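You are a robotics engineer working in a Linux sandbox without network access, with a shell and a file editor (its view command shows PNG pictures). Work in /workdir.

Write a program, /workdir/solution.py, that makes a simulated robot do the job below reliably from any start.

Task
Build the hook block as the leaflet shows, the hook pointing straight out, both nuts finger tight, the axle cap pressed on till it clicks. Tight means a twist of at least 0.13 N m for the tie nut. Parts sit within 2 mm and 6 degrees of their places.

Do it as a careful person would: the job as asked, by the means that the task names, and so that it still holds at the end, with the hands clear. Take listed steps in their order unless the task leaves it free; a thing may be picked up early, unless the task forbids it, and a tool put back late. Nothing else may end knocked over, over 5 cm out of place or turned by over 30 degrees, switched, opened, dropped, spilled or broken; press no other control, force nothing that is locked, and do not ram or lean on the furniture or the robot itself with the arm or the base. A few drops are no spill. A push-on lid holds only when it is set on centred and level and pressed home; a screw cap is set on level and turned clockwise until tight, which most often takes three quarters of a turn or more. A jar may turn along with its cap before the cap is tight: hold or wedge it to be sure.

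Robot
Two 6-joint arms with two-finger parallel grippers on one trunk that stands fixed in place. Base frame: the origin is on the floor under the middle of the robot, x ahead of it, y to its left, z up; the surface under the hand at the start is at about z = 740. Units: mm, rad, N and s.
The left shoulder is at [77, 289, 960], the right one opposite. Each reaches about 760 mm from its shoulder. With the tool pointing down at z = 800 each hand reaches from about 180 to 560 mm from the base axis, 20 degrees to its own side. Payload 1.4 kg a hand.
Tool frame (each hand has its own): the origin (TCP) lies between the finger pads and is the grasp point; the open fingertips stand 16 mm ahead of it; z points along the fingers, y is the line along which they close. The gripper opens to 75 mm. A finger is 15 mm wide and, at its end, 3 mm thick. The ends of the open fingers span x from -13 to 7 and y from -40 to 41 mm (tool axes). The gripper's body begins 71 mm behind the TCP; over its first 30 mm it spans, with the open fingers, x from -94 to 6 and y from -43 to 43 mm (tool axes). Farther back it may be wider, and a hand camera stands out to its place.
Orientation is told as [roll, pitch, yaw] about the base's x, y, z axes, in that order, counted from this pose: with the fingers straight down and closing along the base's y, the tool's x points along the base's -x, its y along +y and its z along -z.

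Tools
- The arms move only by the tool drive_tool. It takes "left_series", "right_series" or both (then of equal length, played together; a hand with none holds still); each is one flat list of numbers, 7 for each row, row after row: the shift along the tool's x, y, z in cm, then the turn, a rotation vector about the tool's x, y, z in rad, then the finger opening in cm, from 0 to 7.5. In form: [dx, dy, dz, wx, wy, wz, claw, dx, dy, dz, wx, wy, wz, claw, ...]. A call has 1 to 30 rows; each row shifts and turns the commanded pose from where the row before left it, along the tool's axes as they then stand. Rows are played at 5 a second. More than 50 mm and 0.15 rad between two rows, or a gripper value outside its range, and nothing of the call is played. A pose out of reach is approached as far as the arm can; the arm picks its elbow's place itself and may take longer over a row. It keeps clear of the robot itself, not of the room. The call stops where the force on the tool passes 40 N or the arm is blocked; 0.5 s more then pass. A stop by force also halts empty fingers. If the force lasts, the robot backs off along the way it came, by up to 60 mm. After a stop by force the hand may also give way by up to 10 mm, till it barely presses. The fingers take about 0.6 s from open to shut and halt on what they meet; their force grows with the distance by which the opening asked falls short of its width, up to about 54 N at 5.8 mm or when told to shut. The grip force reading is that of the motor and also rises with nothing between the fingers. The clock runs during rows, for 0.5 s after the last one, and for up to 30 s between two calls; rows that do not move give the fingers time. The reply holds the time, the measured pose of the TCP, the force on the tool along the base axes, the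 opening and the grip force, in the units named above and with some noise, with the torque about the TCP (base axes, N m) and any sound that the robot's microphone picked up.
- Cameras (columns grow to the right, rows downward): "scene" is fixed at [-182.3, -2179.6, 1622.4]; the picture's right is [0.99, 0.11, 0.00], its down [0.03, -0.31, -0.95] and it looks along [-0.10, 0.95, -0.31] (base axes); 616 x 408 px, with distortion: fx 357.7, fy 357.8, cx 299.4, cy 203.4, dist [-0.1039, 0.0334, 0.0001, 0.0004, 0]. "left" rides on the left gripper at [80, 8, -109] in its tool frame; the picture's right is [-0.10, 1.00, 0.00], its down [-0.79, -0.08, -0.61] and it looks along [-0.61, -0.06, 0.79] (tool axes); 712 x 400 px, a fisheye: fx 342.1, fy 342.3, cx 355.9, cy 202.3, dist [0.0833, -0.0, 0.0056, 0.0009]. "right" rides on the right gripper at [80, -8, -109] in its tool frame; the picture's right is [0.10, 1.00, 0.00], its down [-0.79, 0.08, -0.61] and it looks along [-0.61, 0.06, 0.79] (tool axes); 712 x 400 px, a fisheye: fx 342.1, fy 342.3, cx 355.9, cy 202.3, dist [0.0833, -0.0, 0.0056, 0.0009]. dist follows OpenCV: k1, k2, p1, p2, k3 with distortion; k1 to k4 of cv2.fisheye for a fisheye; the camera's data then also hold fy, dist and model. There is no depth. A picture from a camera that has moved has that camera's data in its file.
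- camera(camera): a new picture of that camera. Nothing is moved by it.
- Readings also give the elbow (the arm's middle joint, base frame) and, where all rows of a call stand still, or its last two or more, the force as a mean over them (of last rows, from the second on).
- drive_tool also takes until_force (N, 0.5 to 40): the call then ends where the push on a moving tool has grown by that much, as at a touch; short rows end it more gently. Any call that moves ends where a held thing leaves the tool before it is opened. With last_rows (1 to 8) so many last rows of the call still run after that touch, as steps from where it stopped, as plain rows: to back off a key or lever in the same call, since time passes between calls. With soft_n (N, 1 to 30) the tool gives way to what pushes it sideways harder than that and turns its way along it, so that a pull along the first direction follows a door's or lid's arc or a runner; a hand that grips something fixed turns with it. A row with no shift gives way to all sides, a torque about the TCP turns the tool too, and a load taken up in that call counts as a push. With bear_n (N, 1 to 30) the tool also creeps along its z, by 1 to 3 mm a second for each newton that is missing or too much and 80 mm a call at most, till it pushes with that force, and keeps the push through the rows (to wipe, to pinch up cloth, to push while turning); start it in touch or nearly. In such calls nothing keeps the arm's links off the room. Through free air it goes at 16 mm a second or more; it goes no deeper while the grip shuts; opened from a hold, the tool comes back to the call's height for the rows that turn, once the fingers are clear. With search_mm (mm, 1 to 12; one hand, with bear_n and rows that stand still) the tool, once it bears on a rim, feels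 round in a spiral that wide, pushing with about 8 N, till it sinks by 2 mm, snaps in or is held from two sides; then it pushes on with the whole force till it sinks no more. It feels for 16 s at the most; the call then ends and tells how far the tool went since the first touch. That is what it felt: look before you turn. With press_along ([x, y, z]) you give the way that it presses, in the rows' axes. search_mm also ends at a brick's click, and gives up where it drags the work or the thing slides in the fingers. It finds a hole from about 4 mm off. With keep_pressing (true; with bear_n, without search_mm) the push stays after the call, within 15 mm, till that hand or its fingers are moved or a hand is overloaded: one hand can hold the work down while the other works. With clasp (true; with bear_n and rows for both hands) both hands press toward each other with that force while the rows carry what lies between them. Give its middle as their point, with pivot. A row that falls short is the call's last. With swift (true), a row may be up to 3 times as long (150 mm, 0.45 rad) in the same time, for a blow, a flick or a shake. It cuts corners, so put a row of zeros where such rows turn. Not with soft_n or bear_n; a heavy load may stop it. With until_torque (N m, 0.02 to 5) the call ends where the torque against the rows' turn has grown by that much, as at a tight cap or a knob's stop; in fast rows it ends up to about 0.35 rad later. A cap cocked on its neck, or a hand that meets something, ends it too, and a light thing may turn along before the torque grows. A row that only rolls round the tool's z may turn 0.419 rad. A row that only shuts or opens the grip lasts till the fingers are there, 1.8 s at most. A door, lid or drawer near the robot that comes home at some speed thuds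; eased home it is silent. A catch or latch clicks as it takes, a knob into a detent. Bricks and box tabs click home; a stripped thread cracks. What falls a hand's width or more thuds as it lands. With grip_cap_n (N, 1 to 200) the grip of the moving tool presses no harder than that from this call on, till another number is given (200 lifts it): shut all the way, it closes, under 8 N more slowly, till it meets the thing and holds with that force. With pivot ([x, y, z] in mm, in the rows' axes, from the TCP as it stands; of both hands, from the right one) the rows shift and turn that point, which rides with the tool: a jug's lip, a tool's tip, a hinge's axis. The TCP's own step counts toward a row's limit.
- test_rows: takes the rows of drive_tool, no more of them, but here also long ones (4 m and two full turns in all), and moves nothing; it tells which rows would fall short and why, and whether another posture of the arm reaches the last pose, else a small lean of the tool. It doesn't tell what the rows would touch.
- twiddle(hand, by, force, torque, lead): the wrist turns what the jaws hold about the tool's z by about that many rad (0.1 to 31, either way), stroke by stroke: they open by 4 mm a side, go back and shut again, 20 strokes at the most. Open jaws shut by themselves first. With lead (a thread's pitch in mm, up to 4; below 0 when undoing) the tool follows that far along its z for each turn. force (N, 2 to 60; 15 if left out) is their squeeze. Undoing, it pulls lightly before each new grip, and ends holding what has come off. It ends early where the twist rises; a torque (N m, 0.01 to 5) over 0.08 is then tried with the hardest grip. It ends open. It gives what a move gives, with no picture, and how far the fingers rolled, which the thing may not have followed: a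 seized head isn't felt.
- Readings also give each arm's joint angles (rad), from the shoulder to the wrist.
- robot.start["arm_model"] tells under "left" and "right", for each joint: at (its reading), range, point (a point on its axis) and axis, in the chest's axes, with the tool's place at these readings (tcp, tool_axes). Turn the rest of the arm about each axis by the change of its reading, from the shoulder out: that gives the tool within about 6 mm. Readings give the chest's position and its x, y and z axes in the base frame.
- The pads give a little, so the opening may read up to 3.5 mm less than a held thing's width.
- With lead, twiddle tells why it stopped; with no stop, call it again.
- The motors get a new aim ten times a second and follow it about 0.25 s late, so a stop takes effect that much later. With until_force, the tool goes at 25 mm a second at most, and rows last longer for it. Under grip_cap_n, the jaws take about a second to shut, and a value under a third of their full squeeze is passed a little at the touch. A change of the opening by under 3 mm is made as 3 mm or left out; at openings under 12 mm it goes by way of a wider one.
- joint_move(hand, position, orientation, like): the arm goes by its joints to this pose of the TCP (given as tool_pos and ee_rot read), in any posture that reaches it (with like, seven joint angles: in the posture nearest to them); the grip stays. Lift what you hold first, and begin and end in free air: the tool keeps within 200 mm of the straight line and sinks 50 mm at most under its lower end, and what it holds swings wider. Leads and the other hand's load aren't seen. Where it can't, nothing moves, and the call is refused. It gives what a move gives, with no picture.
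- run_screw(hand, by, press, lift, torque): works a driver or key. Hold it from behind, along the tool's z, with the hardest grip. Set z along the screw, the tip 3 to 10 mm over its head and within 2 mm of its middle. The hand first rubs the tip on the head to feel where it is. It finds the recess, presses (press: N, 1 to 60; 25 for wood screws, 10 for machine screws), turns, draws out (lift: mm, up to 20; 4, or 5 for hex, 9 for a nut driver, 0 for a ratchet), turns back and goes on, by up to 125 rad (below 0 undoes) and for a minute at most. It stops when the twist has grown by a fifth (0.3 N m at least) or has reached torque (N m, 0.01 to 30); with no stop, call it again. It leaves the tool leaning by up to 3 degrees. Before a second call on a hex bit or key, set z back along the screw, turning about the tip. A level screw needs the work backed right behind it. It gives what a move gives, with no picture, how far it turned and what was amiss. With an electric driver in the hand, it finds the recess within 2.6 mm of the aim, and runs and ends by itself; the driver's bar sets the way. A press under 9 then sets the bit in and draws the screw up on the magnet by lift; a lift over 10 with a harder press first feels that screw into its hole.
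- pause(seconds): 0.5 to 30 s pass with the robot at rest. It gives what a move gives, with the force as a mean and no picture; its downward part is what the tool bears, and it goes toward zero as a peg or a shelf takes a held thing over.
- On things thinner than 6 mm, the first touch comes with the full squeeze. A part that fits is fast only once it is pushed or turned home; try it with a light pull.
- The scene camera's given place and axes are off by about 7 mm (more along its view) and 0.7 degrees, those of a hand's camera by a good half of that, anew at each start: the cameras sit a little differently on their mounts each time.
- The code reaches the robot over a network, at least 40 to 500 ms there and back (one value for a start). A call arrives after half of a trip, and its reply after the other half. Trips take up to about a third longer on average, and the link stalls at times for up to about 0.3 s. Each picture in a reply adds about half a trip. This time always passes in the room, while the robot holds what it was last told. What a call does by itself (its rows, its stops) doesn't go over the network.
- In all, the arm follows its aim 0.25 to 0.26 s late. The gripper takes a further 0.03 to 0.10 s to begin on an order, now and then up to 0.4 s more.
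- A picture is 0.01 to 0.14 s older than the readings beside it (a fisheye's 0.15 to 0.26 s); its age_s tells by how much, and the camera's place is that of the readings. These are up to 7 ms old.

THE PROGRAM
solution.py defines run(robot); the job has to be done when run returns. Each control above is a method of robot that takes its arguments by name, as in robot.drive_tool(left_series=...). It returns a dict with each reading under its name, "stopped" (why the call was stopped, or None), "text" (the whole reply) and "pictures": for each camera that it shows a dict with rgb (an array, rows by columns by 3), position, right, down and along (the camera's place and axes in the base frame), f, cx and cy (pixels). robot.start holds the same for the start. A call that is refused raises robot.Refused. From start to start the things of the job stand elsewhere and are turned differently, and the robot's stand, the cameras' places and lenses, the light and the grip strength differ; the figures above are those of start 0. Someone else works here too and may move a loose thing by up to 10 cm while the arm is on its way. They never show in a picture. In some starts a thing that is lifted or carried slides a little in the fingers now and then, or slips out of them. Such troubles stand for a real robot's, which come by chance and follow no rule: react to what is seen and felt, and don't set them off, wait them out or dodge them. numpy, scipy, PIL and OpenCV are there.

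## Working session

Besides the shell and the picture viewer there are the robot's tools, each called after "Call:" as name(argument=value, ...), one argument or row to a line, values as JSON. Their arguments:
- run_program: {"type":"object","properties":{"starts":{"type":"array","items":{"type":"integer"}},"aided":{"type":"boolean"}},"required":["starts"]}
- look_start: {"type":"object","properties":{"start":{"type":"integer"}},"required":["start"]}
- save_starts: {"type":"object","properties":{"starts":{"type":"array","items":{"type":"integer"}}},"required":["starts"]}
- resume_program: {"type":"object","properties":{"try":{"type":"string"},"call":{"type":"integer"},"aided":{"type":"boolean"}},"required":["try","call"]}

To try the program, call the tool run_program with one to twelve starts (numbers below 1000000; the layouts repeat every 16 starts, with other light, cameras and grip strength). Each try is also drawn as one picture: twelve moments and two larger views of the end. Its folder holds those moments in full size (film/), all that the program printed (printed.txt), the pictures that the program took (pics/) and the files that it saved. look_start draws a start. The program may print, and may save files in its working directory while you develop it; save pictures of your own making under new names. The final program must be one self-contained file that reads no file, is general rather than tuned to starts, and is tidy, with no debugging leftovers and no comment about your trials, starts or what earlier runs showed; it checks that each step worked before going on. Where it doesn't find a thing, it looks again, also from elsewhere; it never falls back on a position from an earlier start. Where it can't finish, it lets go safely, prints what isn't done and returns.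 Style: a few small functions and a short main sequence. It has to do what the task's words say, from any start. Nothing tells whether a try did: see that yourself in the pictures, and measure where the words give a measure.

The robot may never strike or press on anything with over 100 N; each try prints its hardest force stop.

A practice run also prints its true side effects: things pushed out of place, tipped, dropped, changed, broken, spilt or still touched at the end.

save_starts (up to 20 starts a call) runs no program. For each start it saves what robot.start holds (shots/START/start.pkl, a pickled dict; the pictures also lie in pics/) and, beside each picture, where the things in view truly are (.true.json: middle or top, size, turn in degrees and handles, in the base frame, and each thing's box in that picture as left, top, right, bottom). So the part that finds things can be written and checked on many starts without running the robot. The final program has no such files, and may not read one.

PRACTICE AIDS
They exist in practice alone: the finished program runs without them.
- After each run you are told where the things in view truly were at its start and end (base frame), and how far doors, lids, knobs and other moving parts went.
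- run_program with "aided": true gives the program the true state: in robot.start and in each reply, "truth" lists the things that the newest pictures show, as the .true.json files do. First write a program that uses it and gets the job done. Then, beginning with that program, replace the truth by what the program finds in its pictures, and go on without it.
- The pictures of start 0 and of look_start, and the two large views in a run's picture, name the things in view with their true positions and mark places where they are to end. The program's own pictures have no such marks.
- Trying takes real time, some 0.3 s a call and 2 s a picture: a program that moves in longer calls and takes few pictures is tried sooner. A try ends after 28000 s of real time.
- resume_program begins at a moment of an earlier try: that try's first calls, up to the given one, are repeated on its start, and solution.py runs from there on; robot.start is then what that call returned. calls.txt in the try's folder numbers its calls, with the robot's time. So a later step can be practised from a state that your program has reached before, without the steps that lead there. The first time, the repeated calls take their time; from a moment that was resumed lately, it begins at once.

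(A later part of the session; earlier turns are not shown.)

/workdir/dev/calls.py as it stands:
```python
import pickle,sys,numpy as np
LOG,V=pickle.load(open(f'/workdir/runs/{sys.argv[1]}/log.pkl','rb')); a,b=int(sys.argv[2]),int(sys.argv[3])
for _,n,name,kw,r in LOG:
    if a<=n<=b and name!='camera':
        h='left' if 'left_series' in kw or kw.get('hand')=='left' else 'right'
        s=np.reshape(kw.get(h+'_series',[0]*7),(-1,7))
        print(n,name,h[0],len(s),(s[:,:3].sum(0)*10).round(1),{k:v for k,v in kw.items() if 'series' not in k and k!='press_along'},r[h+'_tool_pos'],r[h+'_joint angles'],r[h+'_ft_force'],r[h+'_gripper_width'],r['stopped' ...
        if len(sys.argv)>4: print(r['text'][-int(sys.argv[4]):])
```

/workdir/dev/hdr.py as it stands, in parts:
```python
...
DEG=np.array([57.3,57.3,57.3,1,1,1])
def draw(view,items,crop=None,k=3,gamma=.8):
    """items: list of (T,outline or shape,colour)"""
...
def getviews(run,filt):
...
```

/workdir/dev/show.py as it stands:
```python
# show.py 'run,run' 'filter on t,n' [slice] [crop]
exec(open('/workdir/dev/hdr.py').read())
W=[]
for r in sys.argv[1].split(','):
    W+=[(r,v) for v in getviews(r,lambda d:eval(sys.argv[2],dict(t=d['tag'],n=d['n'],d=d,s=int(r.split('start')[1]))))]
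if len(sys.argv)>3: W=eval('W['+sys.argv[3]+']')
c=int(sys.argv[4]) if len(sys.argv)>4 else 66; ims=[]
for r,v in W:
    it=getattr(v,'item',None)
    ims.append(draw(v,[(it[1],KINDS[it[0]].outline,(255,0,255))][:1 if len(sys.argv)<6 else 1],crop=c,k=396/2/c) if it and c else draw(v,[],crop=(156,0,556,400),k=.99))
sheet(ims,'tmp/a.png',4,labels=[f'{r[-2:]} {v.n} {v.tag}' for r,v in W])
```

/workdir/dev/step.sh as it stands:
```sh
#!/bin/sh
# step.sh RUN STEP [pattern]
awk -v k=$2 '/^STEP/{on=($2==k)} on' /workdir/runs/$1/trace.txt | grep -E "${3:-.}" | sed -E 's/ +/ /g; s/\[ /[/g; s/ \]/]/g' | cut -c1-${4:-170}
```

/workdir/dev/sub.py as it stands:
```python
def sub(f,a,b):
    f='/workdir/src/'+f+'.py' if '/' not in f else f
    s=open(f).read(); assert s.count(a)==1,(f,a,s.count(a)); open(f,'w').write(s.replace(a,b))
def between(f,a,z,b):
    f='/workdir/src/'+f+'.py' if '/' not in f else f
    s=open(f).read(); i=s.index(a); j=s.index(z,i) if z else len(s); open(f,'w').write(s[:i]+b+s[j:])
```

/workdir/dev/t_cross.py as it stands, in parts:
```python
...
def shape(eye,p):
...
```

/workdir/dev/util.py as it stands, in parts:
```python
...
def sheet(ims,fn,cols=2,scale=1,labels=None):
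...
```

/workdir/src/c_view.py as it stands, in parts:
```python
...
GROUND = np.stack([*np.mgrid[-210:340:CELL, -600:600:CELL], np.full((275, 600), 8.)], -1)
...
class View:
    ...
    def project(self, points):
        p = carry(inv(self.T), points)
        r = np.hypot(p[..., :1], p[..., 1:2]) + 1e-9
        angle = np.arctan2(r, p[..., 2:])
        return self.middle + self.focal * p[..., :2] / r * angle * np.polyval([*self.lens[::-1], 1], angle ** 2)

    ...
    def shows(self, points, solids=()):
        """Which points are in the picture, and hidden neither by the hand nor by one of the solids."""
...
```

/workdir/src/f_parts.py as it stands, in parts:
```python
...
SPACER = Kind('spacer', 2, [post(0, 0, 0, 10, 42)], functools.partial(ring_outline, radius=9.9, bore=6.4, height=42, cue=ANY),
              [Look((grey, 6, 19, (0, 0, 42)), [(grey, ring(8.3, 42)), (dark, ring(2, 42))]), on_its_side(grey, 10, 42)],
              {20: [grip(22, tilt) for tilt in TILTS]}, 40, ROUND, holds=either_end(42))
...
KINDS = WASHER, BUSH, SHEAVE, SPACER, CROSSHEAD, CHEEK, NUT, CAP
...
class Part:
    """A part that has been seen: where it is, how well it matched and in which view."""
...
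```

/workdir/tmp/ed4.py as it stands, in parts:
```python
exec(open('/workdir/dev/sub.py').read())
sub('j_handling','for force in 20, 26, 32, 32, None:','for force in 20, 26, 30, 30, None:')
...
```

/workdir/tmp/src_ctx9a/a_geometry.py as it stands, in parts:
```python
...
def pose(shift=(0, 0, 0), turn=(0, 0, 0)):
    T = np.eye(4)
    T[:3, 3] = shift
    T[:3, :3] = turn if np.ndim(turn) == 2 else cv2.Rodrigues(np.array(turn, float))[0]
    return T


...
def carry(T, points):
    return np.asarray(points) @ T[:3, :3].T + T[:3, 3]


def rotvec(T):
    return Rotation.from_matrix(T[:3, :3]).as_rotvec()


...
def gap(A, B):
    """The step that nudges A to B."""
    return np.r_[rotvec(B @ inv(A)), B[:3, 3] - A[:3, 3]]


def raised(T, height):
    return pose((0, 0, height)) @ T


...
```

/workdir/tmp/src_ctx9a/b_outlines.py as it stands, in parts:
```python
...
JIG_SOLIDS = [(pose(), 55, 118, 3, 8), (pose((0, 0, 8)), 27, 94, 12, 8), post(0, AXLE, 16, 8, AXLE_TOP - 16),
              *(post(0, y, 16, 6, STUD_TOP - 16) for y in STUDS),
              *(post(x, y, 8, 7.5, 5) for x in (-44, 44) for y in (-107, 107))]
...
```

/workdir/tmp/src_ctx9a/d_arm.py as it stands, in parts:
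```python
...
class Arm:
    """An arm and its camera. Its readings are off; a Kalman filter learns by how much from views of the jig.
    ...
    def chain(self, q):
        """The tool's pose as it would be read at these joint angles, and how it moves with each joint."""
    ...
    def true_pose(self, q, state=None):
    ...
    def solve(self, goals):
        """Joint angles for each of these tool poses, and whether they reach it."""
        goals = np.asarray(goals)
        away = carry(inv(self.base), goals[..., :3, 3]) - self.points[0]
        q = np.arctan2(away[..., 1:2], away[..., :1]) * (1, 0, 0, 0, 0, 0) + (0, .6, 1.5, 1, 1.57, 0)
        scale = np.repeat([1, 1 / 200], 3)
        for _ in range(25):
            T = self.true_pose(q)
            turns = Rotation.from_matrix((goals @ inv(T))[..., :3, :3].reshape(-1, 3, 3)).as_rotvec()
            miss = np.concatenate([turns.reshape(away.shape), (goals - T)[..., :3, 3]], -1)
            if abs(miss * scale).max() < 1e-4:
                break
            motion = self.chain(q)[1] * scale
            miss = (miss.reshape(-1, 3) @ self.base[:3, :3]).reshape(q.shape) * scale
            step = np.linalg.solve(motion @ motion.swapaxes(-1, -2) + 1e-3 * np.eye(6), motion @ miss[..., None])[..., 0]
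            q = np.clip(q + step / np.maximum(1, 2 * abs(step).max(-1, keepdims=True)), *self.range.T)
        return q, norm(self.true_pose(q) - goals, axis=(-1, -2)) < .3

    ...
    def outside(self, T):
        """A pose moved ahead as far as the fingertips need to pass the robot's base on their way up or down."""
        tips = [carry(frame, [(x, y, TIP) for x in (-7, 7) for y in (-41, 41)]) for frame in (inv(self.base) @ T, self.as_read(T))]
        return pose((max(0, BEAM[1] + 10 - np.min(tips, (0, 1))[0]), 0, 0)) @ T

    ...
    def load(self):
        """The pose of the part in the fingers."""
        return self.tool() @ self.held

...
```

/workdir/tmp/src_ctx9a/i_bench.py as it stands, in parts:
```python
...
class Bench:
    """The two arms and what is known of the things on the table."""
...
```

```bash
cd /workdir; sh dev/step.sh 041_start51 9 "plan|locate|TROUBLE|EVENT|jaws|press|took" 150; echo; sh dev/step.sh 041_start52 9 "plan|locate|TROUBLE|EVENT|jaws|press|took" 150 | head -24; python3 dev/calls.py 041_start51 748 756;  python3 dev/calls.py 041_start52 371 378
```

```text
 plan right 4.0 at [-126. -452. 2.] tilts 0.25 0.00 goal [0. -69. 8.] seats
 locate #672 [-126.7 -451.5 3.] true-est [0.1 0.9 -1.4] tilt 14/14
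 locate #674 [-126.7 -451.3 3.3] true-est [0.3 0.6 -1.5] tilt 14/15
 jaws0 #680 tip [-122.5 -436.1 26.5] load [-126.1 -460.4 20.7] F [2.3, -1.2, 2.0] w 31.9 
 took #681 0.69 off [0.1 -0.4 0.3 -0.1 -0. 0.4] w 31.9 true-est [-2.3 4.7 22.3] tilt 13/14
EVENT #684 thud None
EVENT DROP crosshead from [-114, -378, 119] -> [('hook', -17, -336, 21, 't90'), ('rest', 15, -207, 8, 't0'), ('cheek', 0, 0, 46, 't0')]
TROUBLE the arm was stopped on its way
 plan right 24.4 at [-66. -332. 17.] tilts 0.10 0.15 goal [-160. -152. 18.] RELAY
 locate #708 [-66. -332.7 19.] true-est [0.3 0.2 0.5] tilt 90/90
 locate #711 [-65.7 -331.6 19.3] true-est [-0. -0.9 0.3] tilt 90/90
 jaws0 #716 tip [-52.7 -354.7 27.1] load [-55.8 -345.3 0.8] F [-2.8, -0.3, 2.0] w 43.7 
 took #717 0.63 off [-0.5 0. -0.4 -0.2 -0.2 0.4] w 43.7 true-est [-2.9 -3. 21.4] tilt 90/90
 press3 #721 tip [-160.1 -178.9 28.8] load [-158.9 -152.3 20.7] F [-2.4, 0.4, -1.8] w 43.7 
 jaws58.0 #722 tip [-154. -176.7 30.7] load [-152.6 -150.1 23.] F [-0.7, -0.5, -0.2] w 57.7 
 plan right 16.6 at [-160. -152. 18.] tilts 0.78 0.83 goal [-163. -26. 1.] RELAY
 locate #725 UNSEEN [-160. -152. 18.] true-est [0.2 -3. -1.2] tilt 90/90
TROUBLE the crosshead is no longer in its place
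 plan right 21.3 at [-161. -154. 18.] tilts 0.77 0.83 goal [-123. 94. 1.] RELAY
 locate #740 [-160. -154.8 18.2] true-est [0.6 0.5 0.2] tilt 90/89
 locate #742 [-160.3 -154.6 18.2] true-est [0.9 0.3 0.2] tilt 90/89
 jaws0 #746 tip [-161.3 -189.5 23.1] load [-159.1 -203.4 -0.9] F [-0.8, 0.1, 0.5] w 43.7 
 took #747 0.71 off [-0. -0.4 0.2 0.5 -0. -1.5] w 43.7 true-est [-5.2 -2.9 22.1] tilt 88/89
 press3 #751 tip [-118.2 101.1 38.1] load [-117.6 90.8 4.8] F [-3.0, -4.6, -0.8] w 43.7 
 jaws58.0 #752 tip [-113.8 101.3 44.4] load [-111.9 90.4 11.3] F [-1.0, -1.9, 0.0] w 57.7 
 plan right 6.2 at [-123. 94. 1.] tilts 0.15 0.40 goal [0. -69. 8.] seats
 locate #755 [-119.6 92.5 2.5] true-est [0.3 -0.3 -1.2] tilt 14/14
 locate #757 [-118.4 92. 2.5] true-est [-0.8 0.1 -1.1] tilt 14/14
 jaws0 #760 tip [-106.3 109.8 25.7] load [-95.1 132.9 2.1] F [2.4, 1.0, 2.0] w 31.9 
 took #761 0.56 off [0.4 0.1 -0. 1. -0.2 0.] w 31.9 true-est [-1.8 -0.6 21.2] tilt 15/14
 press3 #767 tip [-0.1 -100.1 44.7] load [-0.1 -84.8 16.6] F [8.1, 4.2, 2.5] w 31.9 
 press3 #780 tip [-0. -83.8 37.2] load [-0.1 -69.5 8.4] F [-4.6, -2.2, -0.5] w 31.9 
 jaws46.0 #781 tip [-0.2 -83.3 37.6] load [-0.3 -68.9 8.8] F [-0.2, 0.5, 1.1] w 45.9 

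 plan right 24.4 at [-140. -170. 18.] tilts 0.10 0.15 goal [120. -32. 18.] RELAY
 locate #343 [-141.3 -170.6 18.5] true-est [1.4 0.5 0.4] tilt 90/90
 locate #345 [-141.4 -170.5 18.9] true-est [1.4 0.6 -0.3] tilt 90/89
 jaws0 #351 tip [-116. -175.9 26.4] load [-115.9 -174. 5.4] F [0.4, 0.8, -0.1] w 43.7 
 took #352 0.52 off [-0.3 -0.3 -0.1 -0.8 -0.4 -0.7] w 43.7 true-est [3.2 -2.3 23.5] tilt 90/89
 press3 #356 tip [117.8 -59.3 27.] load [119.1 -32.7 19.] F [6.8, 2.0, 1.4] w 43.7 
 jaws58.0 #357 tip [124.2 -57.2 28.6] load [125.8 -30.5 20.9] F [3.3, 0.5, -0.5] w 57.7 
 plan right 14.5 at [120. -32. 18.] tilts 0.78 0.83 goal [-73. 180. 1.] RELAY
 locate #360 [117.8 -33.5 16.9] true-est [0.6 -1.1 1.3] tilt 90/90
 locate #362 [118.2 -35.3 17.6] true-est [0.1 0.7 1.4] tilt 90/91
 jaws0 #367 tip [117.3 -67.7 23.] load [116.2 -43.2 36.] F [-2.2, 0.7, 0.4] w 43.7 
 took #368 0.37 off [0.6 -0.4 0.5 0.8 -0.4 -1.4] w 43.7 true-est [-5.5 -6.1 13.] tilt 87/90
EVENT DROP crosshead from [113, -40, 97] -> [('hook', 151, -59, 21, 't90')]
TROUBLE the arm was stopped on its way
 plan right 17.4 at [112. -34. 17.] tilts 0.78 0.83 goal [-74. 263. 1.] RELAY
 locate #395 [111.9 -36.2 17.8] true-est [-1. 1.1 0.6] tilt 90/89
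 locate #397 [111.1 -34.5 18.2] true-est [-0.4 -0.9 0.4] tilt 90/89
 jaws0 #403 tip [114.6 -67.6 26.2] load [117. -61.8 -6.5] F [7.0, -1.1, 0.8] w 43.7 
 took #404 0.71 off [-0.3 -0.2 -0.3 3. 0. 0.4] w 43.7 true-est [-4.5 -5.5 17.] tilt 88/90
EVENT #406 None stopped in row 28 (right hand): the held thing left the tool; the comm
TROUBLE the arm was stopped on its way
 plan left 15.4 at [62. 173. 18.] tilts 0.76 0.83 goal [-166. 183. 1.] RELAY
 locate #428 [60.2 174.4 19.5] true-est [-0.1 -0.6 0.5] tilt 90/89
 locate #430 [60.1 173.4 19.7] true-est [0.1 0.3 0.4] tilt 90/89
748 drive_tool r 6 [-20.1  -3.6 -22.3] {} [346.9, -283.0, 798.4] [-0.208, 0.344, 0.0, 2.272, 0.604, 0.866, -1.826] [0.1, 0.3, -7.5] 43.7  
749 drive_tool r 29 [-325.5 -242.4 -105.5] {} [375.7, 44.6, 836.0] [1.136, 1.093, 0.0, 1.044, 1.264, 2.279, -1.475] [-2.3, -5.1, -4.5] 43.7  
750 drive_tool r 8 [-23.9  -7.   31.6] {} [381.1, 39.9, 795.4] [1.136, 1.203, 0.0, 1.045, 1.19, 2.351, -1.463] [-0.8, -0.1, -4.6] 43.7  
751 drive_tool r 6 [0. 0. 0.] {'bear_n': 3} [383.6, 38.9, 792.7] [1.134, 1.222, 0.0, 1.037, 1.189, 2.377, -1.463] [-3.0, -4.6, -0.8] 43.7  
752 drive_tool r 2 [0. 0. 0.] {} [387.5, 39.0, 798.6] [1.134, 1.222, 0.0, 1.037, 1.189, 2.417, -1.459] [-1.0, -1.9, 0.0] 57.7  
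753 drive_tool r 22 [-113.5  -25.2   89. ] {} [384.2, 39.1, 805.5] [1.155, 1.304, 0.0, 0.927, 1.33, 2.515, -1.361] [-2.8, -6.4, 3.6] 57.7 stopped in row 12 (right hand): the force on the tool passed its limit at 48 N (the readings are from after the stop); the commanded pose is now the measured one {'stops so far': '1, the hardest at 48 N', 'stopped in row 12 (right hand)': 'the force on the tool passed its limit at 48 N (the readings are from after the stop); the commanded pose is now the measured one'}
754 drive_tool r 28 [49.6 39.9 24.2] {} [401.2, 36.5, 835.0] [0.782, 0.941, 0.0, 1.014, 1.026, 1.517, -0.253] [0.0, 0.8, 1.4] 74.7  {'stops so far': '1, the hardest at 48 N'}
756 drive_tool r 5 [ 2.8 -7.  22.8] {} [406.5, 33.9, 810.6] [0.756, 0.974, 0.0, 1.051, 0.958, 1.468, -0.276] [0.5, 1.0, 1.5] 74.7  {'stops so far': '1, the hardest at 48 N'}
371 drive_tool r 2 [ 33.6   2.9 -40.2] {} [570.3, -159.2, 852.0] [-0.012, 1.073, 0.0, 1.023, 0.93, 0.806, 1.478] [2.8, 0.3, -2.0] 51.8  
372 drive_tool r 3 [0. 0. 0.] {} [570.5, -158.7, 853.4] [-0.012, 1.073, 0.0, 1.021, 0.932, 0.799, 1.48] [3.3, -0.4, -0.7] 0.0  
373 pause r 1 [0 0 0] {'seconds': 2} [570.5, -158.7, 853.5] [-0.012, 1.073, 0.0, 1.021, 0.932, 0.799, 1.48] [3.5, -0.1, -1.7] 0.0  
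375 drive_tool r 23 [-140.8  -66.9  148. ] {} [540.4, -157.4, 782.9] [-0.033, 1.339, 0.0, 0.88, 1.094, 0.656, 1.372] [-6.3, 1.3, 7.5] 0.0 stopped in row 14 (right hand): the force on the tool passed its limit at 48 N (the readings are from after the stop); the commanded pose is now the measured one {'stops so far': '1, the hardest at 48 N', 'stopped in row 14 (right hand)': 'the force on the tool passed its limit at 48 N (the readings are from after the stop); the commanded pose is now the measured one'}
376 drive_tool r 26 [154.6 -72.7 -29.4] {} [447.8, -143.7, 873.9] [0.386, 0.674, 0.0, 1.33, 1.023, 1.651, 0.286] [2.2, 1.1, 1.0] 75.0  {'stops so far': '1, the hardest at 48 N'}
378 drive_tool r 13 [ -5.1 -17.5  -4.4] {} [458.8, -157.0, 880.2] [0.38, 0.641, 0.0, 1.361, 0.99, 1.534, -0.506] [0.2, 0.9, 0.9] 75.0  {'stops so far': '1, the hardest at 48 N'}
```

```bash
cd /workdir; cat >> dev/hdr.py <<'E'
def getbench(run,k):
    A,busy,F,B,L=pickle.load(open(f'/workdir/runs/{run}/bench_{k}.pkl','rb')); b=Bench.__new__(Bench); b.arms=[]
    for s in A:
        a=Arm.__new__(Arm); a.__dict__.update(s); a.failed=[]; a.kind=None; b.arms.append(a)
    P=lambda L:[Part(KINDS[k],T,s) for k,T,s in L]
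    b.inland=np.float32(GROUND[...,0]+210); b.busy=b.arms[busy]; b.fixtures=F; b.built=P(B); b.loose=P(L); return b
E
cat > dev/t.py <<'E'
exec(open('/workdir/dev/hdr.py').read())
for run,q in (('041_start52',[-0.012, 1.073, 1.021, 0.932, 0.799, 1.48]),('041_start51',[1.134, 1.222, 1.037, 1.189, 2.417, -1.459])):
    b=getbench(run,9); a=b.arms[0]; q=np.array(q); T=a.true_pose(q); print(a.range.T)
    for h in 0,10,20,30,60:
        s,ok=a.solve(raised(T,h)); print(h,s,ok,(gap(a.true_pose(s),raised(T,h))*DEG).round(1), a.outside(raised(T,h))[:3,3]-T[:3,3])
E
python3 dev/t.py
```

```text
[[-2.48 -1.44  0.13 -1.44  0.13 -1.96]
 [ 2.92  1.96  2.95  1.44  3.01  1.96]]
0 [-0.01  1.07  1.02  0.93  0.8   1.48] True [ 0.  0. -0. -0.  0. -0.] [0. 0. 0.]
10 [-0.01  1.06  1.01  0.96  0.8   1.48] True [ 0.  0. -0. -0. -0.  0.] [ 0.  0. 10.]
20 [-0.01  1.05  0.99  0.99  0.8   1.48] True [-0.  0. -0. -0. -0.  0.] [ 0.  0. 20.]
30 [-0.01  1.96  0.13  1.44  0.75  1.34] False [ -4.2 -23.   -4.8  66.9  -4.3 234. ] [ 0.  0. 30.]
60 [-0.01  1.96  0.13  1.44  0.75  1.33] False [ -4.2 -22.3  -5.4  67.6  -3.9 264. ] [ 0.  0. 60.]
[[-2.48 -1.44  0.13 -1.44  0.13 -1.96]
 [ 2.92  1.96  2.95  1.44  3.01  1.96]]
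0 [ 1.13  1.22  1.04  1.19  2.42 -1.46] True [ 0.  0. -0. -0. -0.  0.] [0. 0. 0.]
10 [ 1.13  1.2   1.04  1.21  2.42 -1.46] True [ 0. -0. -0. -0. -0. -0.] [ 0.  0. 10.]
20 [ 1.13  1.18  1.04  1.23  2.42 -1.46] True [ 0. -0. -0. -0.  0. -0.] [ 0.  0. 20.]
30 [ 1.13  1.16  1.04  1.25  2.42 -1.46] True [ 0.  0. -0. -0.  0. -0.] [ 0.  0. 30.]
60 [ 1.14  1.96  0.13  1.44  2.42 -1.34] False [  0.2   1.7   4.    3.9   4.  205.5] [ 0.  0. 60.]
```

```bash
cd /workdir; cat > dev/t_ik.py <<'E'
exec(open('/workdir/dev/hdr.py').read())
b=getbench('041_start52',9); a=b.arms[0]; rng=np.random.default_rng(0)
Q=rng.uniform(*a.range.T,(60000,6)); Q[:,0]=rng.uniform(-1.3,1.3,len(Q)); T=a.true_pose(Q); B=inv(a.base)@T
ok=(T[:,2,2]<-.35)&(T[:,2,3]>0)&(T[:,2,3]<230)&(B[:,0,3]>170)&(Q[:,2]>.4); Q=Q[ok]; T=T[ok]; print(len(Q))
def solve2(self,goals,d0=.1):
    goals = np.asarray(goals)
    away = carry(inv(self.base), goals[..., :3, 3]) - self.points[0]
    q = np.arctan2(away[..., 1:2], away[..., :1]) * (1, 0, 0, 0, 0, 0) + (0, .6, 1.5, 1, 1.57, 0)
    scale, (low, high) = np.repeat([1, 1 / 200], 3), self.range.T
    for k in range(25):
        T = self.true_pose(q)
        turns = Rotation.from_matrix((goals @ inv(T))[..., :3, :3].reshape(-1, 3, 3)).as_rotvec()
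        miss = np.concatenate([turns.reshape(away.shape), (goals - T)[..., :3, 3]], -1)
        if abs(miss * scale).max() < 1e-4: break
        motion = self.chain(q)[1] * scale
        pull = motion @ ((miss.reshape(-1, 3) @ self.base[:3, :3]).reshape(q.shape) * scale)[..., None]
        free = np.where(pull[..., 0] < 0, q > low, q < high)[..., None]
        stiff = free * motion @ (free * motion).swapaxes(-1, -2) + (1e-3 + d0 * norm(miss * scale, axis=-1)[..., None, None]) * np.eye(6)
        step = np.linalg.solve(stiff, free * pull)[..., 0]
        q = np.clip(q + step / np.maximum(1, 2 * abs(step).max(-1, keepdims=True)), low, high)
    return q, norm(self.true_pose(q) - goals, axis=(-1, -2)) < .3
for name,f in (('old',a.solve),*[('new%g'%d,lambda T,d=d:solve2(a,T,d)) for d in (0,.03,.1,.3)]):
    t=time.time(); q,r=f(T); t=time.time()-t; far=raised(T,80); q2,r2=f(far); e=norm((a.true_pose(q2)-far)[:,:3,3],axis=1)
    print(name,'fail',(~r).mean().round(4),'other branch',(norm(q-Q,axis=1)[r]>.05).mean().round(4),'t %.1f'%t,'unreach',(~r2).mean().round(3),'miss pct',np.percentile(e[~r2],[50,90,99,100]).round())
E
python3 dev/t_ik.py
```

```text
4980
old fail 0.011 other branch 0.0002 t 1.4 unreach 0.182 miss pct [ 23.  75. 323. 400.]
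new0 fail 0.009 other branch 0.0 t 1.5 unreach 0.182 miss pct [  9.  31.  84. 147.]
new0.03 fail 0.0048 other branch 0.0 t 1.5 unreach 0.177 miss pct [  9.  30.  75. 138.]
new0.1 fail 0.0036 other branch 0.0 t 1.4 unreach 0.177 miss pct [  7.  28.  75. 110.]
new0.3 fail 0.0036 other branch 0.0002 t 1.6 unreach 0.177 miss pct [  7.  27.  75. 110.]
```

```bash
cd /workdir; cat > tmp/ed5.py <<'E'
exec(open('/workdir/dev/sub.py').read())
between('d_arm','        scale = np.repeat([1, 1 / 200], 3)','        return q, norm(self.true',
'''        scale, (low, high) = np.repeat([1, 1 / 200], 3), self.range.T
        for _ in range(25):
            T = self.true_pose(q)
            miss = np.stack([rotvec(goals @ inv(T)), (goals - T)[..., :3, 3]], -2) @ self.base[:3, :3]
            miss = (miss.reshape(q.shape) * scale)[..., None]
            if abs(miss).max() < 1e-4:
                break
            motion = self.chain(q)[1] * scale
            motion *= np.where((motion @ miss)[..., 0] < 0, q > low, q < high)[..., None]
            damping = (1e-3 + .1 * norm(miss, axis=-2, keepdims=True)) * np.eye(6)
            step = np.linalg.solve(motion @ motion.swapaxes(-1, -2) + damping, motion @ miss)[..., 0]
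            q = np.clip(q + step / np.maximum(1, 2 * abs(step).max(-1, keepdims=True)), low, high)
''')
sub('a_geometry',"    return Rotation.from_matrix(T[:3, :3]).as_rotvec()","    return Rotation.from_matrix(T[..., :3, :3].reshape(-1, 3, 3)).as_rotvec().reshape(T.shape[:-2] + (3,))")
E
python3 tmp/ed5.py; python3 dev/t_ik.py | head -2; python3 dev/t.py | head -6; sh dev/step.sh 041_start61 9 "plan|locate|TROUBLE|EVENT|jaws|press|took|watch|stir|shift" 170 | tail -42 | head -34;  python3 dev/calls.py 041_start61 533 537 | cut -c1-200
```

```text
4980
old fail 0.0036 other branch 0.0 t 1.4 unreach 0.177 miss pct [  7.  28.  75. 110.]
[[-2.48 -1.44  0.13 -1.44  0.13 -1.96]
 [ 2.92  1.96  2.95  1.44  3.01  1.96]]
0 [-0.01  1.07  1.02  0.93  0.8   1.48] True [ 0.  0. -0. -0. -0.  0.] [0. 0. 0.]
10 [-0.01  1.06  1.01  0.96  0.8   1.48] True [ 0.  0. -0. -0. -0.  0.] [ 0.  0. 10.]
20 [-0.01  1.05  0.99  0.99  0.8   1.48] True [ 0.  0. -0. -0. -0.  0.] [ 0.  0. 20.]
30 [-0.01  1.03  0.97  1.02  0.8   1.48] True [ 0.  0. -0. -0. -0.  0.] [ 0.  0. 30.]
 watch #501 jig 0.47 [0.9 0.6 0.7] at [2.7 -86.7 16.3] lean [-0.4 0.6] moved [-1 0 -1 0 0 0] true-est [0.2 -0.6 0.3] tilt 0/1
 watch #504 jig 0.59 [-0.2 0.3 -0.2] at [0.7 -67.6 39.] lean [-0. -0.2] moved [0 0 -1 0 0 1] SLID true-est [0. -1.3 -0.8] tilt 0/0
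 watch #509 jig 0.62 [0.1 0.1 -0.4] at [0.3 -68.5 19.3] lean [-0.3 -0.2] moved [0 0 0 0 0 1] true-est [0.1 -1.4 -0.2] tilt 0/0
 stir0.7 #510 tip [0.3 -82.3 43.1] load [0.6 -68.4 13.3] F [-5.4, 3.9, -4.4] w 31.7 
 shift[0 0 -4] #511 tip [0. -82.5 39.1] load [0.3 -68.6 9.3] F [4.0, -2.9, -5.2] w 31.7 
 watch #512 jig 0.56 [-0. 0.4 -0.2] at [1.9 -58.3 21.8] lean [-2. -19.8] moved [-2 20 1 1 2 -15] SLID true-est [-0.3 -4.6 2.9] tilt 0/20
TROUBLE the crosshead lies badly in the fingers
 press3 #518 tip [-73.2 192.3 28.7] load [-83.6 174.3 4.7] F [-1.0, -0.1, -0.2] w 31.7 
 jaws46.0 #519 tip [-70.8 192.1 28.] load [-80.9 174.1 4.1] F [1.2, -1.1, -0.9] w 45.8 
 plan left 10.4 at [-83. 174. 1.] tilts 0.35 0.60 goal [0. -69. 8.] seats
 locate #522 [-83.8 175.7 2.7] true-est [0.5 -1.6 -1.4] tilt 14/14
 locate #524 [-84.7 174. 2.8] true-est [1.2 0.1 -1.1] tilt 14/15
 jaws0 #529 tip [-72.2 191.1 27.2] load [-84. 174. 3.3] F [-1.5, 0.3, 2.5] w 31.7 
 took #530 0.35 off [0. 0. 0.1 -0.5 0.2 0.3] w 31.7 true-est [-0.6 -0.4 23.5] tilt 14/15
 watch #534 jig 0.58 [0.4 0.7 -0.] at [-0.8 -63. 40.2] lean [-1.7 -24.8] moved [-3 23 0 5 2 -12] SLID true-est [-1.4 -4.8 9.9] tilt 2/26
TROUBLE the arm was stopped
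 press3 #540 tip [-33. 191.5 27.3] load [-43.3 173.5 3.4] F [-2.0, 0.6, -0.9] w 31.7 
 jaws46.0 #541 tip [-30.8 190.6 27.1] load [-40.8 172.4 3.2] F [1.8, -0.8, -0.1] w 45.8 
 plan left 11.3 at [-43. 174. 1.] tilts 0.15 0.15 goal [-163. 106. 1.] RELAY
 locate #544 [-44. 174.7 2.4] true-est [0.8 -0.8 -0.9] tilt 14/14
 locate #546 [-43.8 174.6 2.1] true-est [0.6 -0.6 -0.7] tilt 14/14
 jaws0 #552 tip [-32.3 192.1 25.4] load [-45.9 171.1 5.9] F [5.5, -1.4, 2.9] w 31.7 
 took #553 0.53 off [-0. -0.1 -0.4 -0.6 0. 0.1] w 31.7 true-est [0.7 -1.4 23.2] tilt 14/14
 press3 #558 tip [-154.1 88.8 26.8] load [-164.5 107.1 3.8] F [-0.3, 0.2, -2.3] w 31.7 
 jaws46.0 #559 tip [-152.9 88.6 26.8] load [-163.4 106.8 3.7] F [-0.7, 0.9, 0.0] w 45.8 
 plan right 4.4 at [-163. 106. 1.] tilts 0.25 0.00 goal [0. -69. 8.] seats
 locate #563 [-156.9 109.8 2.2] true-est [-6.2 -2.7 -0.4] tilt 14/15
 locate #565 [-158.6 110.1 2.4] true-est [-4.4 -3. -0.5] tilt 14/15
 jaws0 #570 tip [-151.2 95.1 25.3] load [-137. 72.6 10.5] F [2.6, 1.6, 1.7] w 31.7 
 took #571 0.54 off [0.7 -0.1 0.3 0.4 -0.4 0.1] w 31.7 true-est [-7. -9.6 22.2] tilt 12/14
 watch #574 jig 0.70 [-0.5 -1.2 -1.7] at [-2.6 -84.8 33.3] lean [0.5 0.3] moved [0 0 0 0 0 0] true-est [1.1 -0.3 -1.5] tilt 1/1
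 press3 #576 tip [-0.5 -93.2 42.6] load [-1. -82.8 16.8] F [-2.5, -1.9, -0.8] w 31.7 
 watch #577 jig 0.69 [0.6 -0.1 0.2] at [-0.3 -82.7 16.9] lean [0.3 -1.2] moved [0 0 0 0 0 0] true-est [0.9 -0.7 -1.1] tilt 2/1
 watch #580 jig 0.72 [-0.4 0.2 -0.6] at [-1.3 -69.5 39.1] lean [-0.1 0.7] moved [0 0 0 -1 0 0] SLID true-est [1.2 0.1 -0.6] tilt 0/1
533 drive_tool l 6 [38.6  0.6 66.8] {} [460.0, -117.6, 826.3] [0.724, 1.093, 0.0, 0.831, 0.775, 1.112, -0.716] [1.0, -0.3, -3.8] 31.7  
535 drive_tool l 16 [9.  1.7 7.4] {} [477.3, -110.4, 837.8] [0.627, 0.902, 0.0, 1.326, 0.157, 0.888, -0.513] [-1.9, -1.9, 13.9] 31.7 stopped in row 16 (left hand): the force on the tool passed its lim
536 drive_tool l 6 [-29.2  -2.  -20.5] {} [468.5, -101.6, 849.9] [0.62, 0.873, 0.0, 1.299, 0.283, 0.873, -0.527] [1.5, -1.7, -7.8] 31.7  {'stops so far': '1, the hardest at 44 N'}
537 drive_tool l 30 [ -9.7 167.9 -97. ] {} [438.3, 146.4, 872.4] [0.38, 0.489, 0.0, 1.63, 0.899, 1.813, 1.419] [2.4, -1.8, -3.8] 31.7  {'stops so far': '1, the hardest at 44 N'}
```

```bash
cd /workdir; cat dev/t_ly.py; for s in 50 51 62; do echo == $s; sh dev/step.sh 041_start$s 8 "plan|locate|TROUBLE|EVENT|notice|took" 150 | head -22; done;  sh dev/step.sh 041_start51 7 "plan|locate|TROUBLE|EVENT|notice|took" 150
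```

```text
exec(open('/workdir/dev/hdr.py').read())
V=list(getviews('036_start38',lambda d:d['n']>440))
for k in range(0,36,6):
    print([(p.kind.name,p.middle().round().tolist(),round(p.score,2),round(np.degrees(np.arctan2(p.T[1,2],p.T[0,2]))),round(p.T[2,2],2)) for p in find_parts(V[k:k+6],JIG_SOLIDS,[SPACER])])
print(269-365,151+79)
== 50
 plan right 5.1 at [-134. 24. -0.] tilts 0.00 0.00 goal [0. 78. 16.] seats
 locate #352 [-134.6 24.4 -0.3] true-est [0.6 -0.4 0.3] tilt 0/0
 locate #354 [-134.5 24.9 -0.] true-est [0.5 -0.8 0.] tilt 0/0
 took #360 0.73 off [0.4 0.2 0. -1.3 0.2 -0.5] w 18.9 true-est [-0.4 -0.2 28.9] tilt 0/0
EVENT #363 thud None
EVENT DROP spacer from [-44, 60, 118] -> [('tube', -143, 59, 10, 't90'), ('leaflet', 349, 18, 133, 't0')]
TROUBLE the arm was stopped on its way
 notice 6 [('spacer', -165.0, 57.0, 10.0, 0.35)]
TROUBLE the spacer is out of reach
EVENT GAVE UP
== 51
 notice 6 []
 notice 6 []
 notice 6 []
 notice 6 [('spacer', -71.0, 294.0, 0.0, 0.51)]
 plan left 7.2 at [-71. 294. 0.] tilts 0.60 0.60 goal [0. 78. 41.] seats
 locate #559 UNSEEN [-71.3 293.8 0.1] true-est [72.3 -323.8 15.9] tilt 0/0
TROUBLE the spacer is no longer in its place
 notice 6 []
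 notice 6 []
 notice 6 [('spacer', -77.0, 302.0, 0.0, 0.48)]
 plan left 7.4 at [-77. 302. 0.] tilts 0.60 0.60 goal [0. 78. 41.] seats
 locate #600 UNSEEN [-77. 302.3 0.1] true-est [78. -332.3 15.9] tilt 0/0
TROUBLE the spacer is no longer in its place
 notice 6 []
 notice 6 []
 notice 6 [('spacer', -74.0, 294.0, 0.0, 0.46)]
 plan left 7.9 at [-74. 294. 0.] tilts 0.50 0.50 goal [0. 78. 41.] seats
 locate #641 UNSEEN [-74.1 294. 0.1] true-est [75.1 -324. 15.9] tilt 0/0
TROUBLE the spacer is no longer in its place
 notice 6 []
 notice 6 [('spacer', 62.0, -65.0, 10.0, 0.34)]
TROUBLE the spacer is out of reach
== 62
 plan right 5.9 at [-176. -103. -0.] tilts 0.25 0.25 goal [0. 78. 41.] seats
 locate #379 [-176.7 -103. -0.1] true-est [0.6 0.9 0.1] tilt 0/0
 locate #381 [-176.7 -103.1 -0.1] true-est [0.5 0.9 0.1] tilt 0/1
 took #387 0.76 off [0.1 0.1 0. 0.3 0. -0.4] w 19.0 true-est [1. 0.8 28.9] tilt 0/1
EVENT DROP spacer from [-1, 78, 102] -> [('tube', -92, 52, 10, 't90'), ('rest', 85, 269, 8, 't0'), ('leaflet', 346, -34, 133, 't0')]
TROUBLE the arm was stopped on its way
 notice 6 [('spacer', -114.0, 45.0, 10.0, 0.38)]
 plan right 23.0 at [-114. 45. 10.] tilts 0.92 0.65 goal [0. 78. 41.] seats
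 locate #414 [-113.2 46.2 11.1] true-est [0.9 0.6 -1.] tilt 90/90
 locate #416 UNSEEN [-113.2 46.2 11.1] true-est [0.9 0.6 -1.] tilt 90/90
 took #422 0.38 off [-0.3 1.4 -0.3 -1.7 -0.5 -1.5] w 18.7 true-est [-0. 0. 24.8] tilt 90/89
TROUBLE the spacer did not go on
 plan left 6.1 at [-120. 20. 0.] tilts 0.25 0.25 goal [0. 78. 41.] seats
 locate #524 [-120.5 23.8 -1.3] true-est [-0.5 -0.9 1.3] tilt 180/0
 locate #526 [-120.3 24.1 -2.1] true-est [-0.8 -1.1 2.1] tilt 180/0
 took #533 0.61 off [-0. 0.1 -0. 0.9 0.1 0.4] w 19.2 true-est [-0.8 0.2 27.9] tilt 180/1
 plan right 6.4 at [109. -70. -0.] tilts 0.60 0.60 goal [0. -30. 41.] seats
 locate #432 [107.6 -70.5 -0.9] true-est [1.4 0.5 0.9] tilt 0/0
 locate #434 [108.3 -71.8 -0.8] true-est [0.7 1.8 0.8] tilt 0/0
 took #438 0.61 off [-0. 0.5 0. -0.6 -0.1 0.2] w 18.9 true-est [-2. 0.7 25.7] tilt 0/0
EVENT #441 thud None
EVENT DROP spacer from [21, -45, 121] -> [('tube', 82, -75, 10, 't90')]
TROUBLE the arm was stopped on its way
 notice 6 [('spacer', 174.0, -16.0, -0.0, 0.7)]
 notice 6 [('spacer', 174.0, -16.0, -0.0, 0.7)]
 plan right 9.5 at [174. -16. -0.] tilts 0.92 0.92 goal [0. -30. 41.] seats
 locate #479 [174.4 -17.4 -1.6] true-est [0.7 0.4 1.6] tilt 0/0
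 locate #481 [174.2 -18.6 -1.3] true-est [0.8 1.6 1.3] tilt 0/0
 took #487 0.65 off [0.2 0.2 -0.2 0.1 -0. -0.9] w 19.2 true-est [-1.6 -0.6 24.9] tilt 1/0
```

```bash
cd /workdir; cat > dev/t_ly.py <<'E'
exec(open('/workdir/dev/hdr.py').read())
CASES=[('036_start38',440,999,(-96,230,10)),('041_start50',364,400,(-143,59,10)),('041_start51',442,670,(82,-75,10)),('041_start62',390,423,(-92,52,10))]
ims=[];lab=[]
for run,a,b,at in CASES:
    V=[v for v in getviews(run,lambda d:a<d['n']<b and d['tag'].split()[0]in('look','<listcomp>','locate','take','search','_v')) if v.shows(np.array([at],float),JIG_SOLIDS)[0]]
    V=sorted(V,key=lambda v:norm(v.T[:3,3]-at))[:12:2]
    for v in V:
        u=v.project(np.array(at,float)).round().astype(int); c=int(np.clip(14000/norm(v.T[:3,3]-at),25,90))
        im=cv2.copyMakeBorder(v.rgb,c,c,c,c,0)[u[1]:u[1]+2*c,u[0]:u[0]+2*c]
        ims.append(cv2.resize(im,(260,260),interpolation=cv2.INTER_CUBIC)); lab.append('%s %d d%d'%(run[-2:],v.n,norm(v.T[:3,3]-at)))
sheet(ims,'tmp/a.png',6,labels=lab)
E
python3 dev/t_ly.py
```

```text
(no output)
```

View /workdir/tmp/a.png

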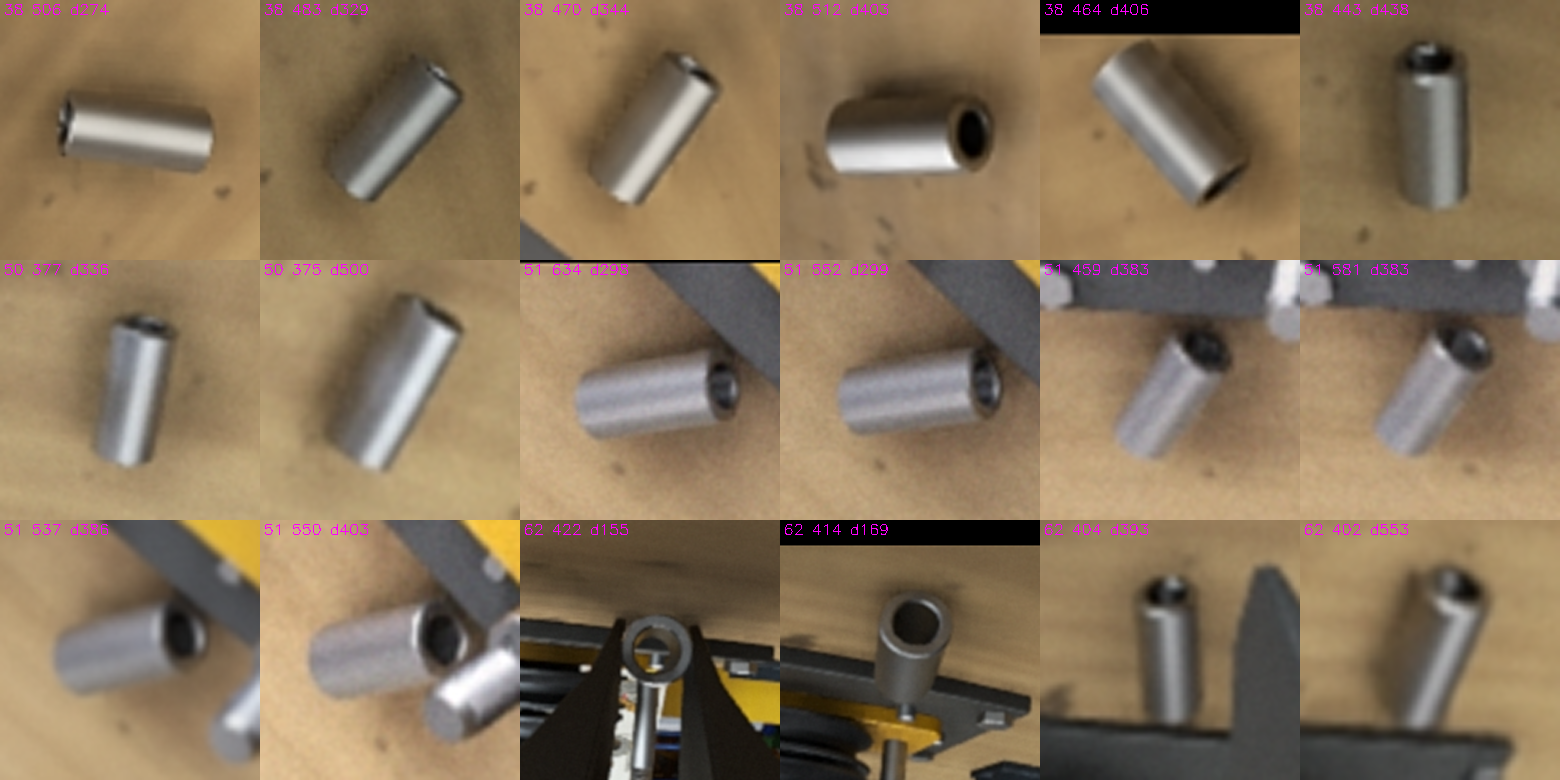

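```bash
cd /workdir; sh dev/step.sh 041_start62 8 "watch|stir|shift" 170 | head -12; python3 dev/show.py 041_start62 'n in (414,416,422,425,426,430,431,435,436,524,526,533)' ':8' 70; python3 - <<'E'
exec(open('/workdir/dev/hdr.py').read())
at=np.array([-74,296,30.]); V=[v for v in getviews('041_start51',lambda d:530<d['n']<605) if v.shows(at[None])[0]]
V=sorted(V,key=lambda v:norm(v.T[:3,3]-at))[:8]
sheet([draw(v,[(pose((-74,296,0)),SPACER.outline,(255,0,255))],crop=60,k=2) for v in V],'tmp/b.png',4,labels=[str(v.n) for v in V])
E
```

```text
 watch #426 jig 0.77 [0.7 -0.7 -1.2] at [-0.7 79.5 102.6] lean [0.4 -0.8] moved [0 0 0 0 0 0] UNSEEN true-est [1.5 -2.2 -1.6] tilt 177/1
 watch #431 jig 0.77 [-0. 0.6 -0.5] at [-1.5 76.9 85.6] lean [0.3 0.1] moved [0 0 0 0 0 0] UNSEEN true-est [1.4 -1.9 -1.6] tilt 178/0
 watch #436 jig 0.77 [-0. 0.3 0.2] at [0.8 78.8 85.5] lean [-0.1 0.1] moved [0 0 0 0 0 0] UNSEEN true-est [1.3 -1.8 -1.5] tilt 178/0
 watch #441 jig 0.78 [0.3 -0.2 -0.4] at [-0.8 76.8 85.2] lean [0.2 0.3] moved [0 0 0 0 0 0] UNSEEN true-est [1.7 -1.9 -1.2] tilt 179/0
 watch #446 jig 0.79 [0.1 0.1 0.1] at [0.4 78.1 87.4] lean [-0. 0.1] moved [0 0 0 0 0 0] UNSEEN true-est [1.6 -2.1 -1.4] tilt 178/0
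 stir0.7 #447 tip [8. 71.4 109.7] load [1.7 76. 83.8] F [-3.9, -2.5, 3.2] w 18.7 
 shift[0 0 -4] #448 tip [9.5 71.4 109.1] load [3.6 75.7 83.1] F [-2.7, -2.9, 5.5] w 18.7 
 watch #449 jig 0.77 [-0.5 0.8 1.1] at [3.4 76.6 84.3] lean [-2. 1.] moved [0 0 0 0 0 0] UNSEEN true-est [1.3 -2. -1.3] tilt 179/2
 watch #452 jig 0.79 [-0.2 0.3 -0.9] at [-1.8 77.6 104.5] lean [0.5 -0.3] moved [0 0 0 0 0 0] UNSEEN true-est [1.6 -1.5 -1.5] tilt 178/1
 watch #456 jig 0.78 [0.4 -0.5 -0.4] at [-0.2 77.7 86.] lean [-0. 0.1] moved [0 0 0 0 0 0] UNSEEN true-est [1.2 -1.7 -1.] tilt 178/0
 watch #461 jig 0.78 [0.4 -0.5 0.2] at [-0.1 77.7 87.7] lean [0.2 0.4] moved [0 0 0 0 0 0] UNSEEN true-est [2. -1.9 -1.7] tilt 179/0
 watch #466 jig 0.79 [0.4 -0.6 -0.1] at [-0.7 77.8 85.7] lean [-0. -0.1] moved [0 0 0 0 0 0] UNSEEN true-est [1.7 -1.8 -1.7] tilt 178/0
```

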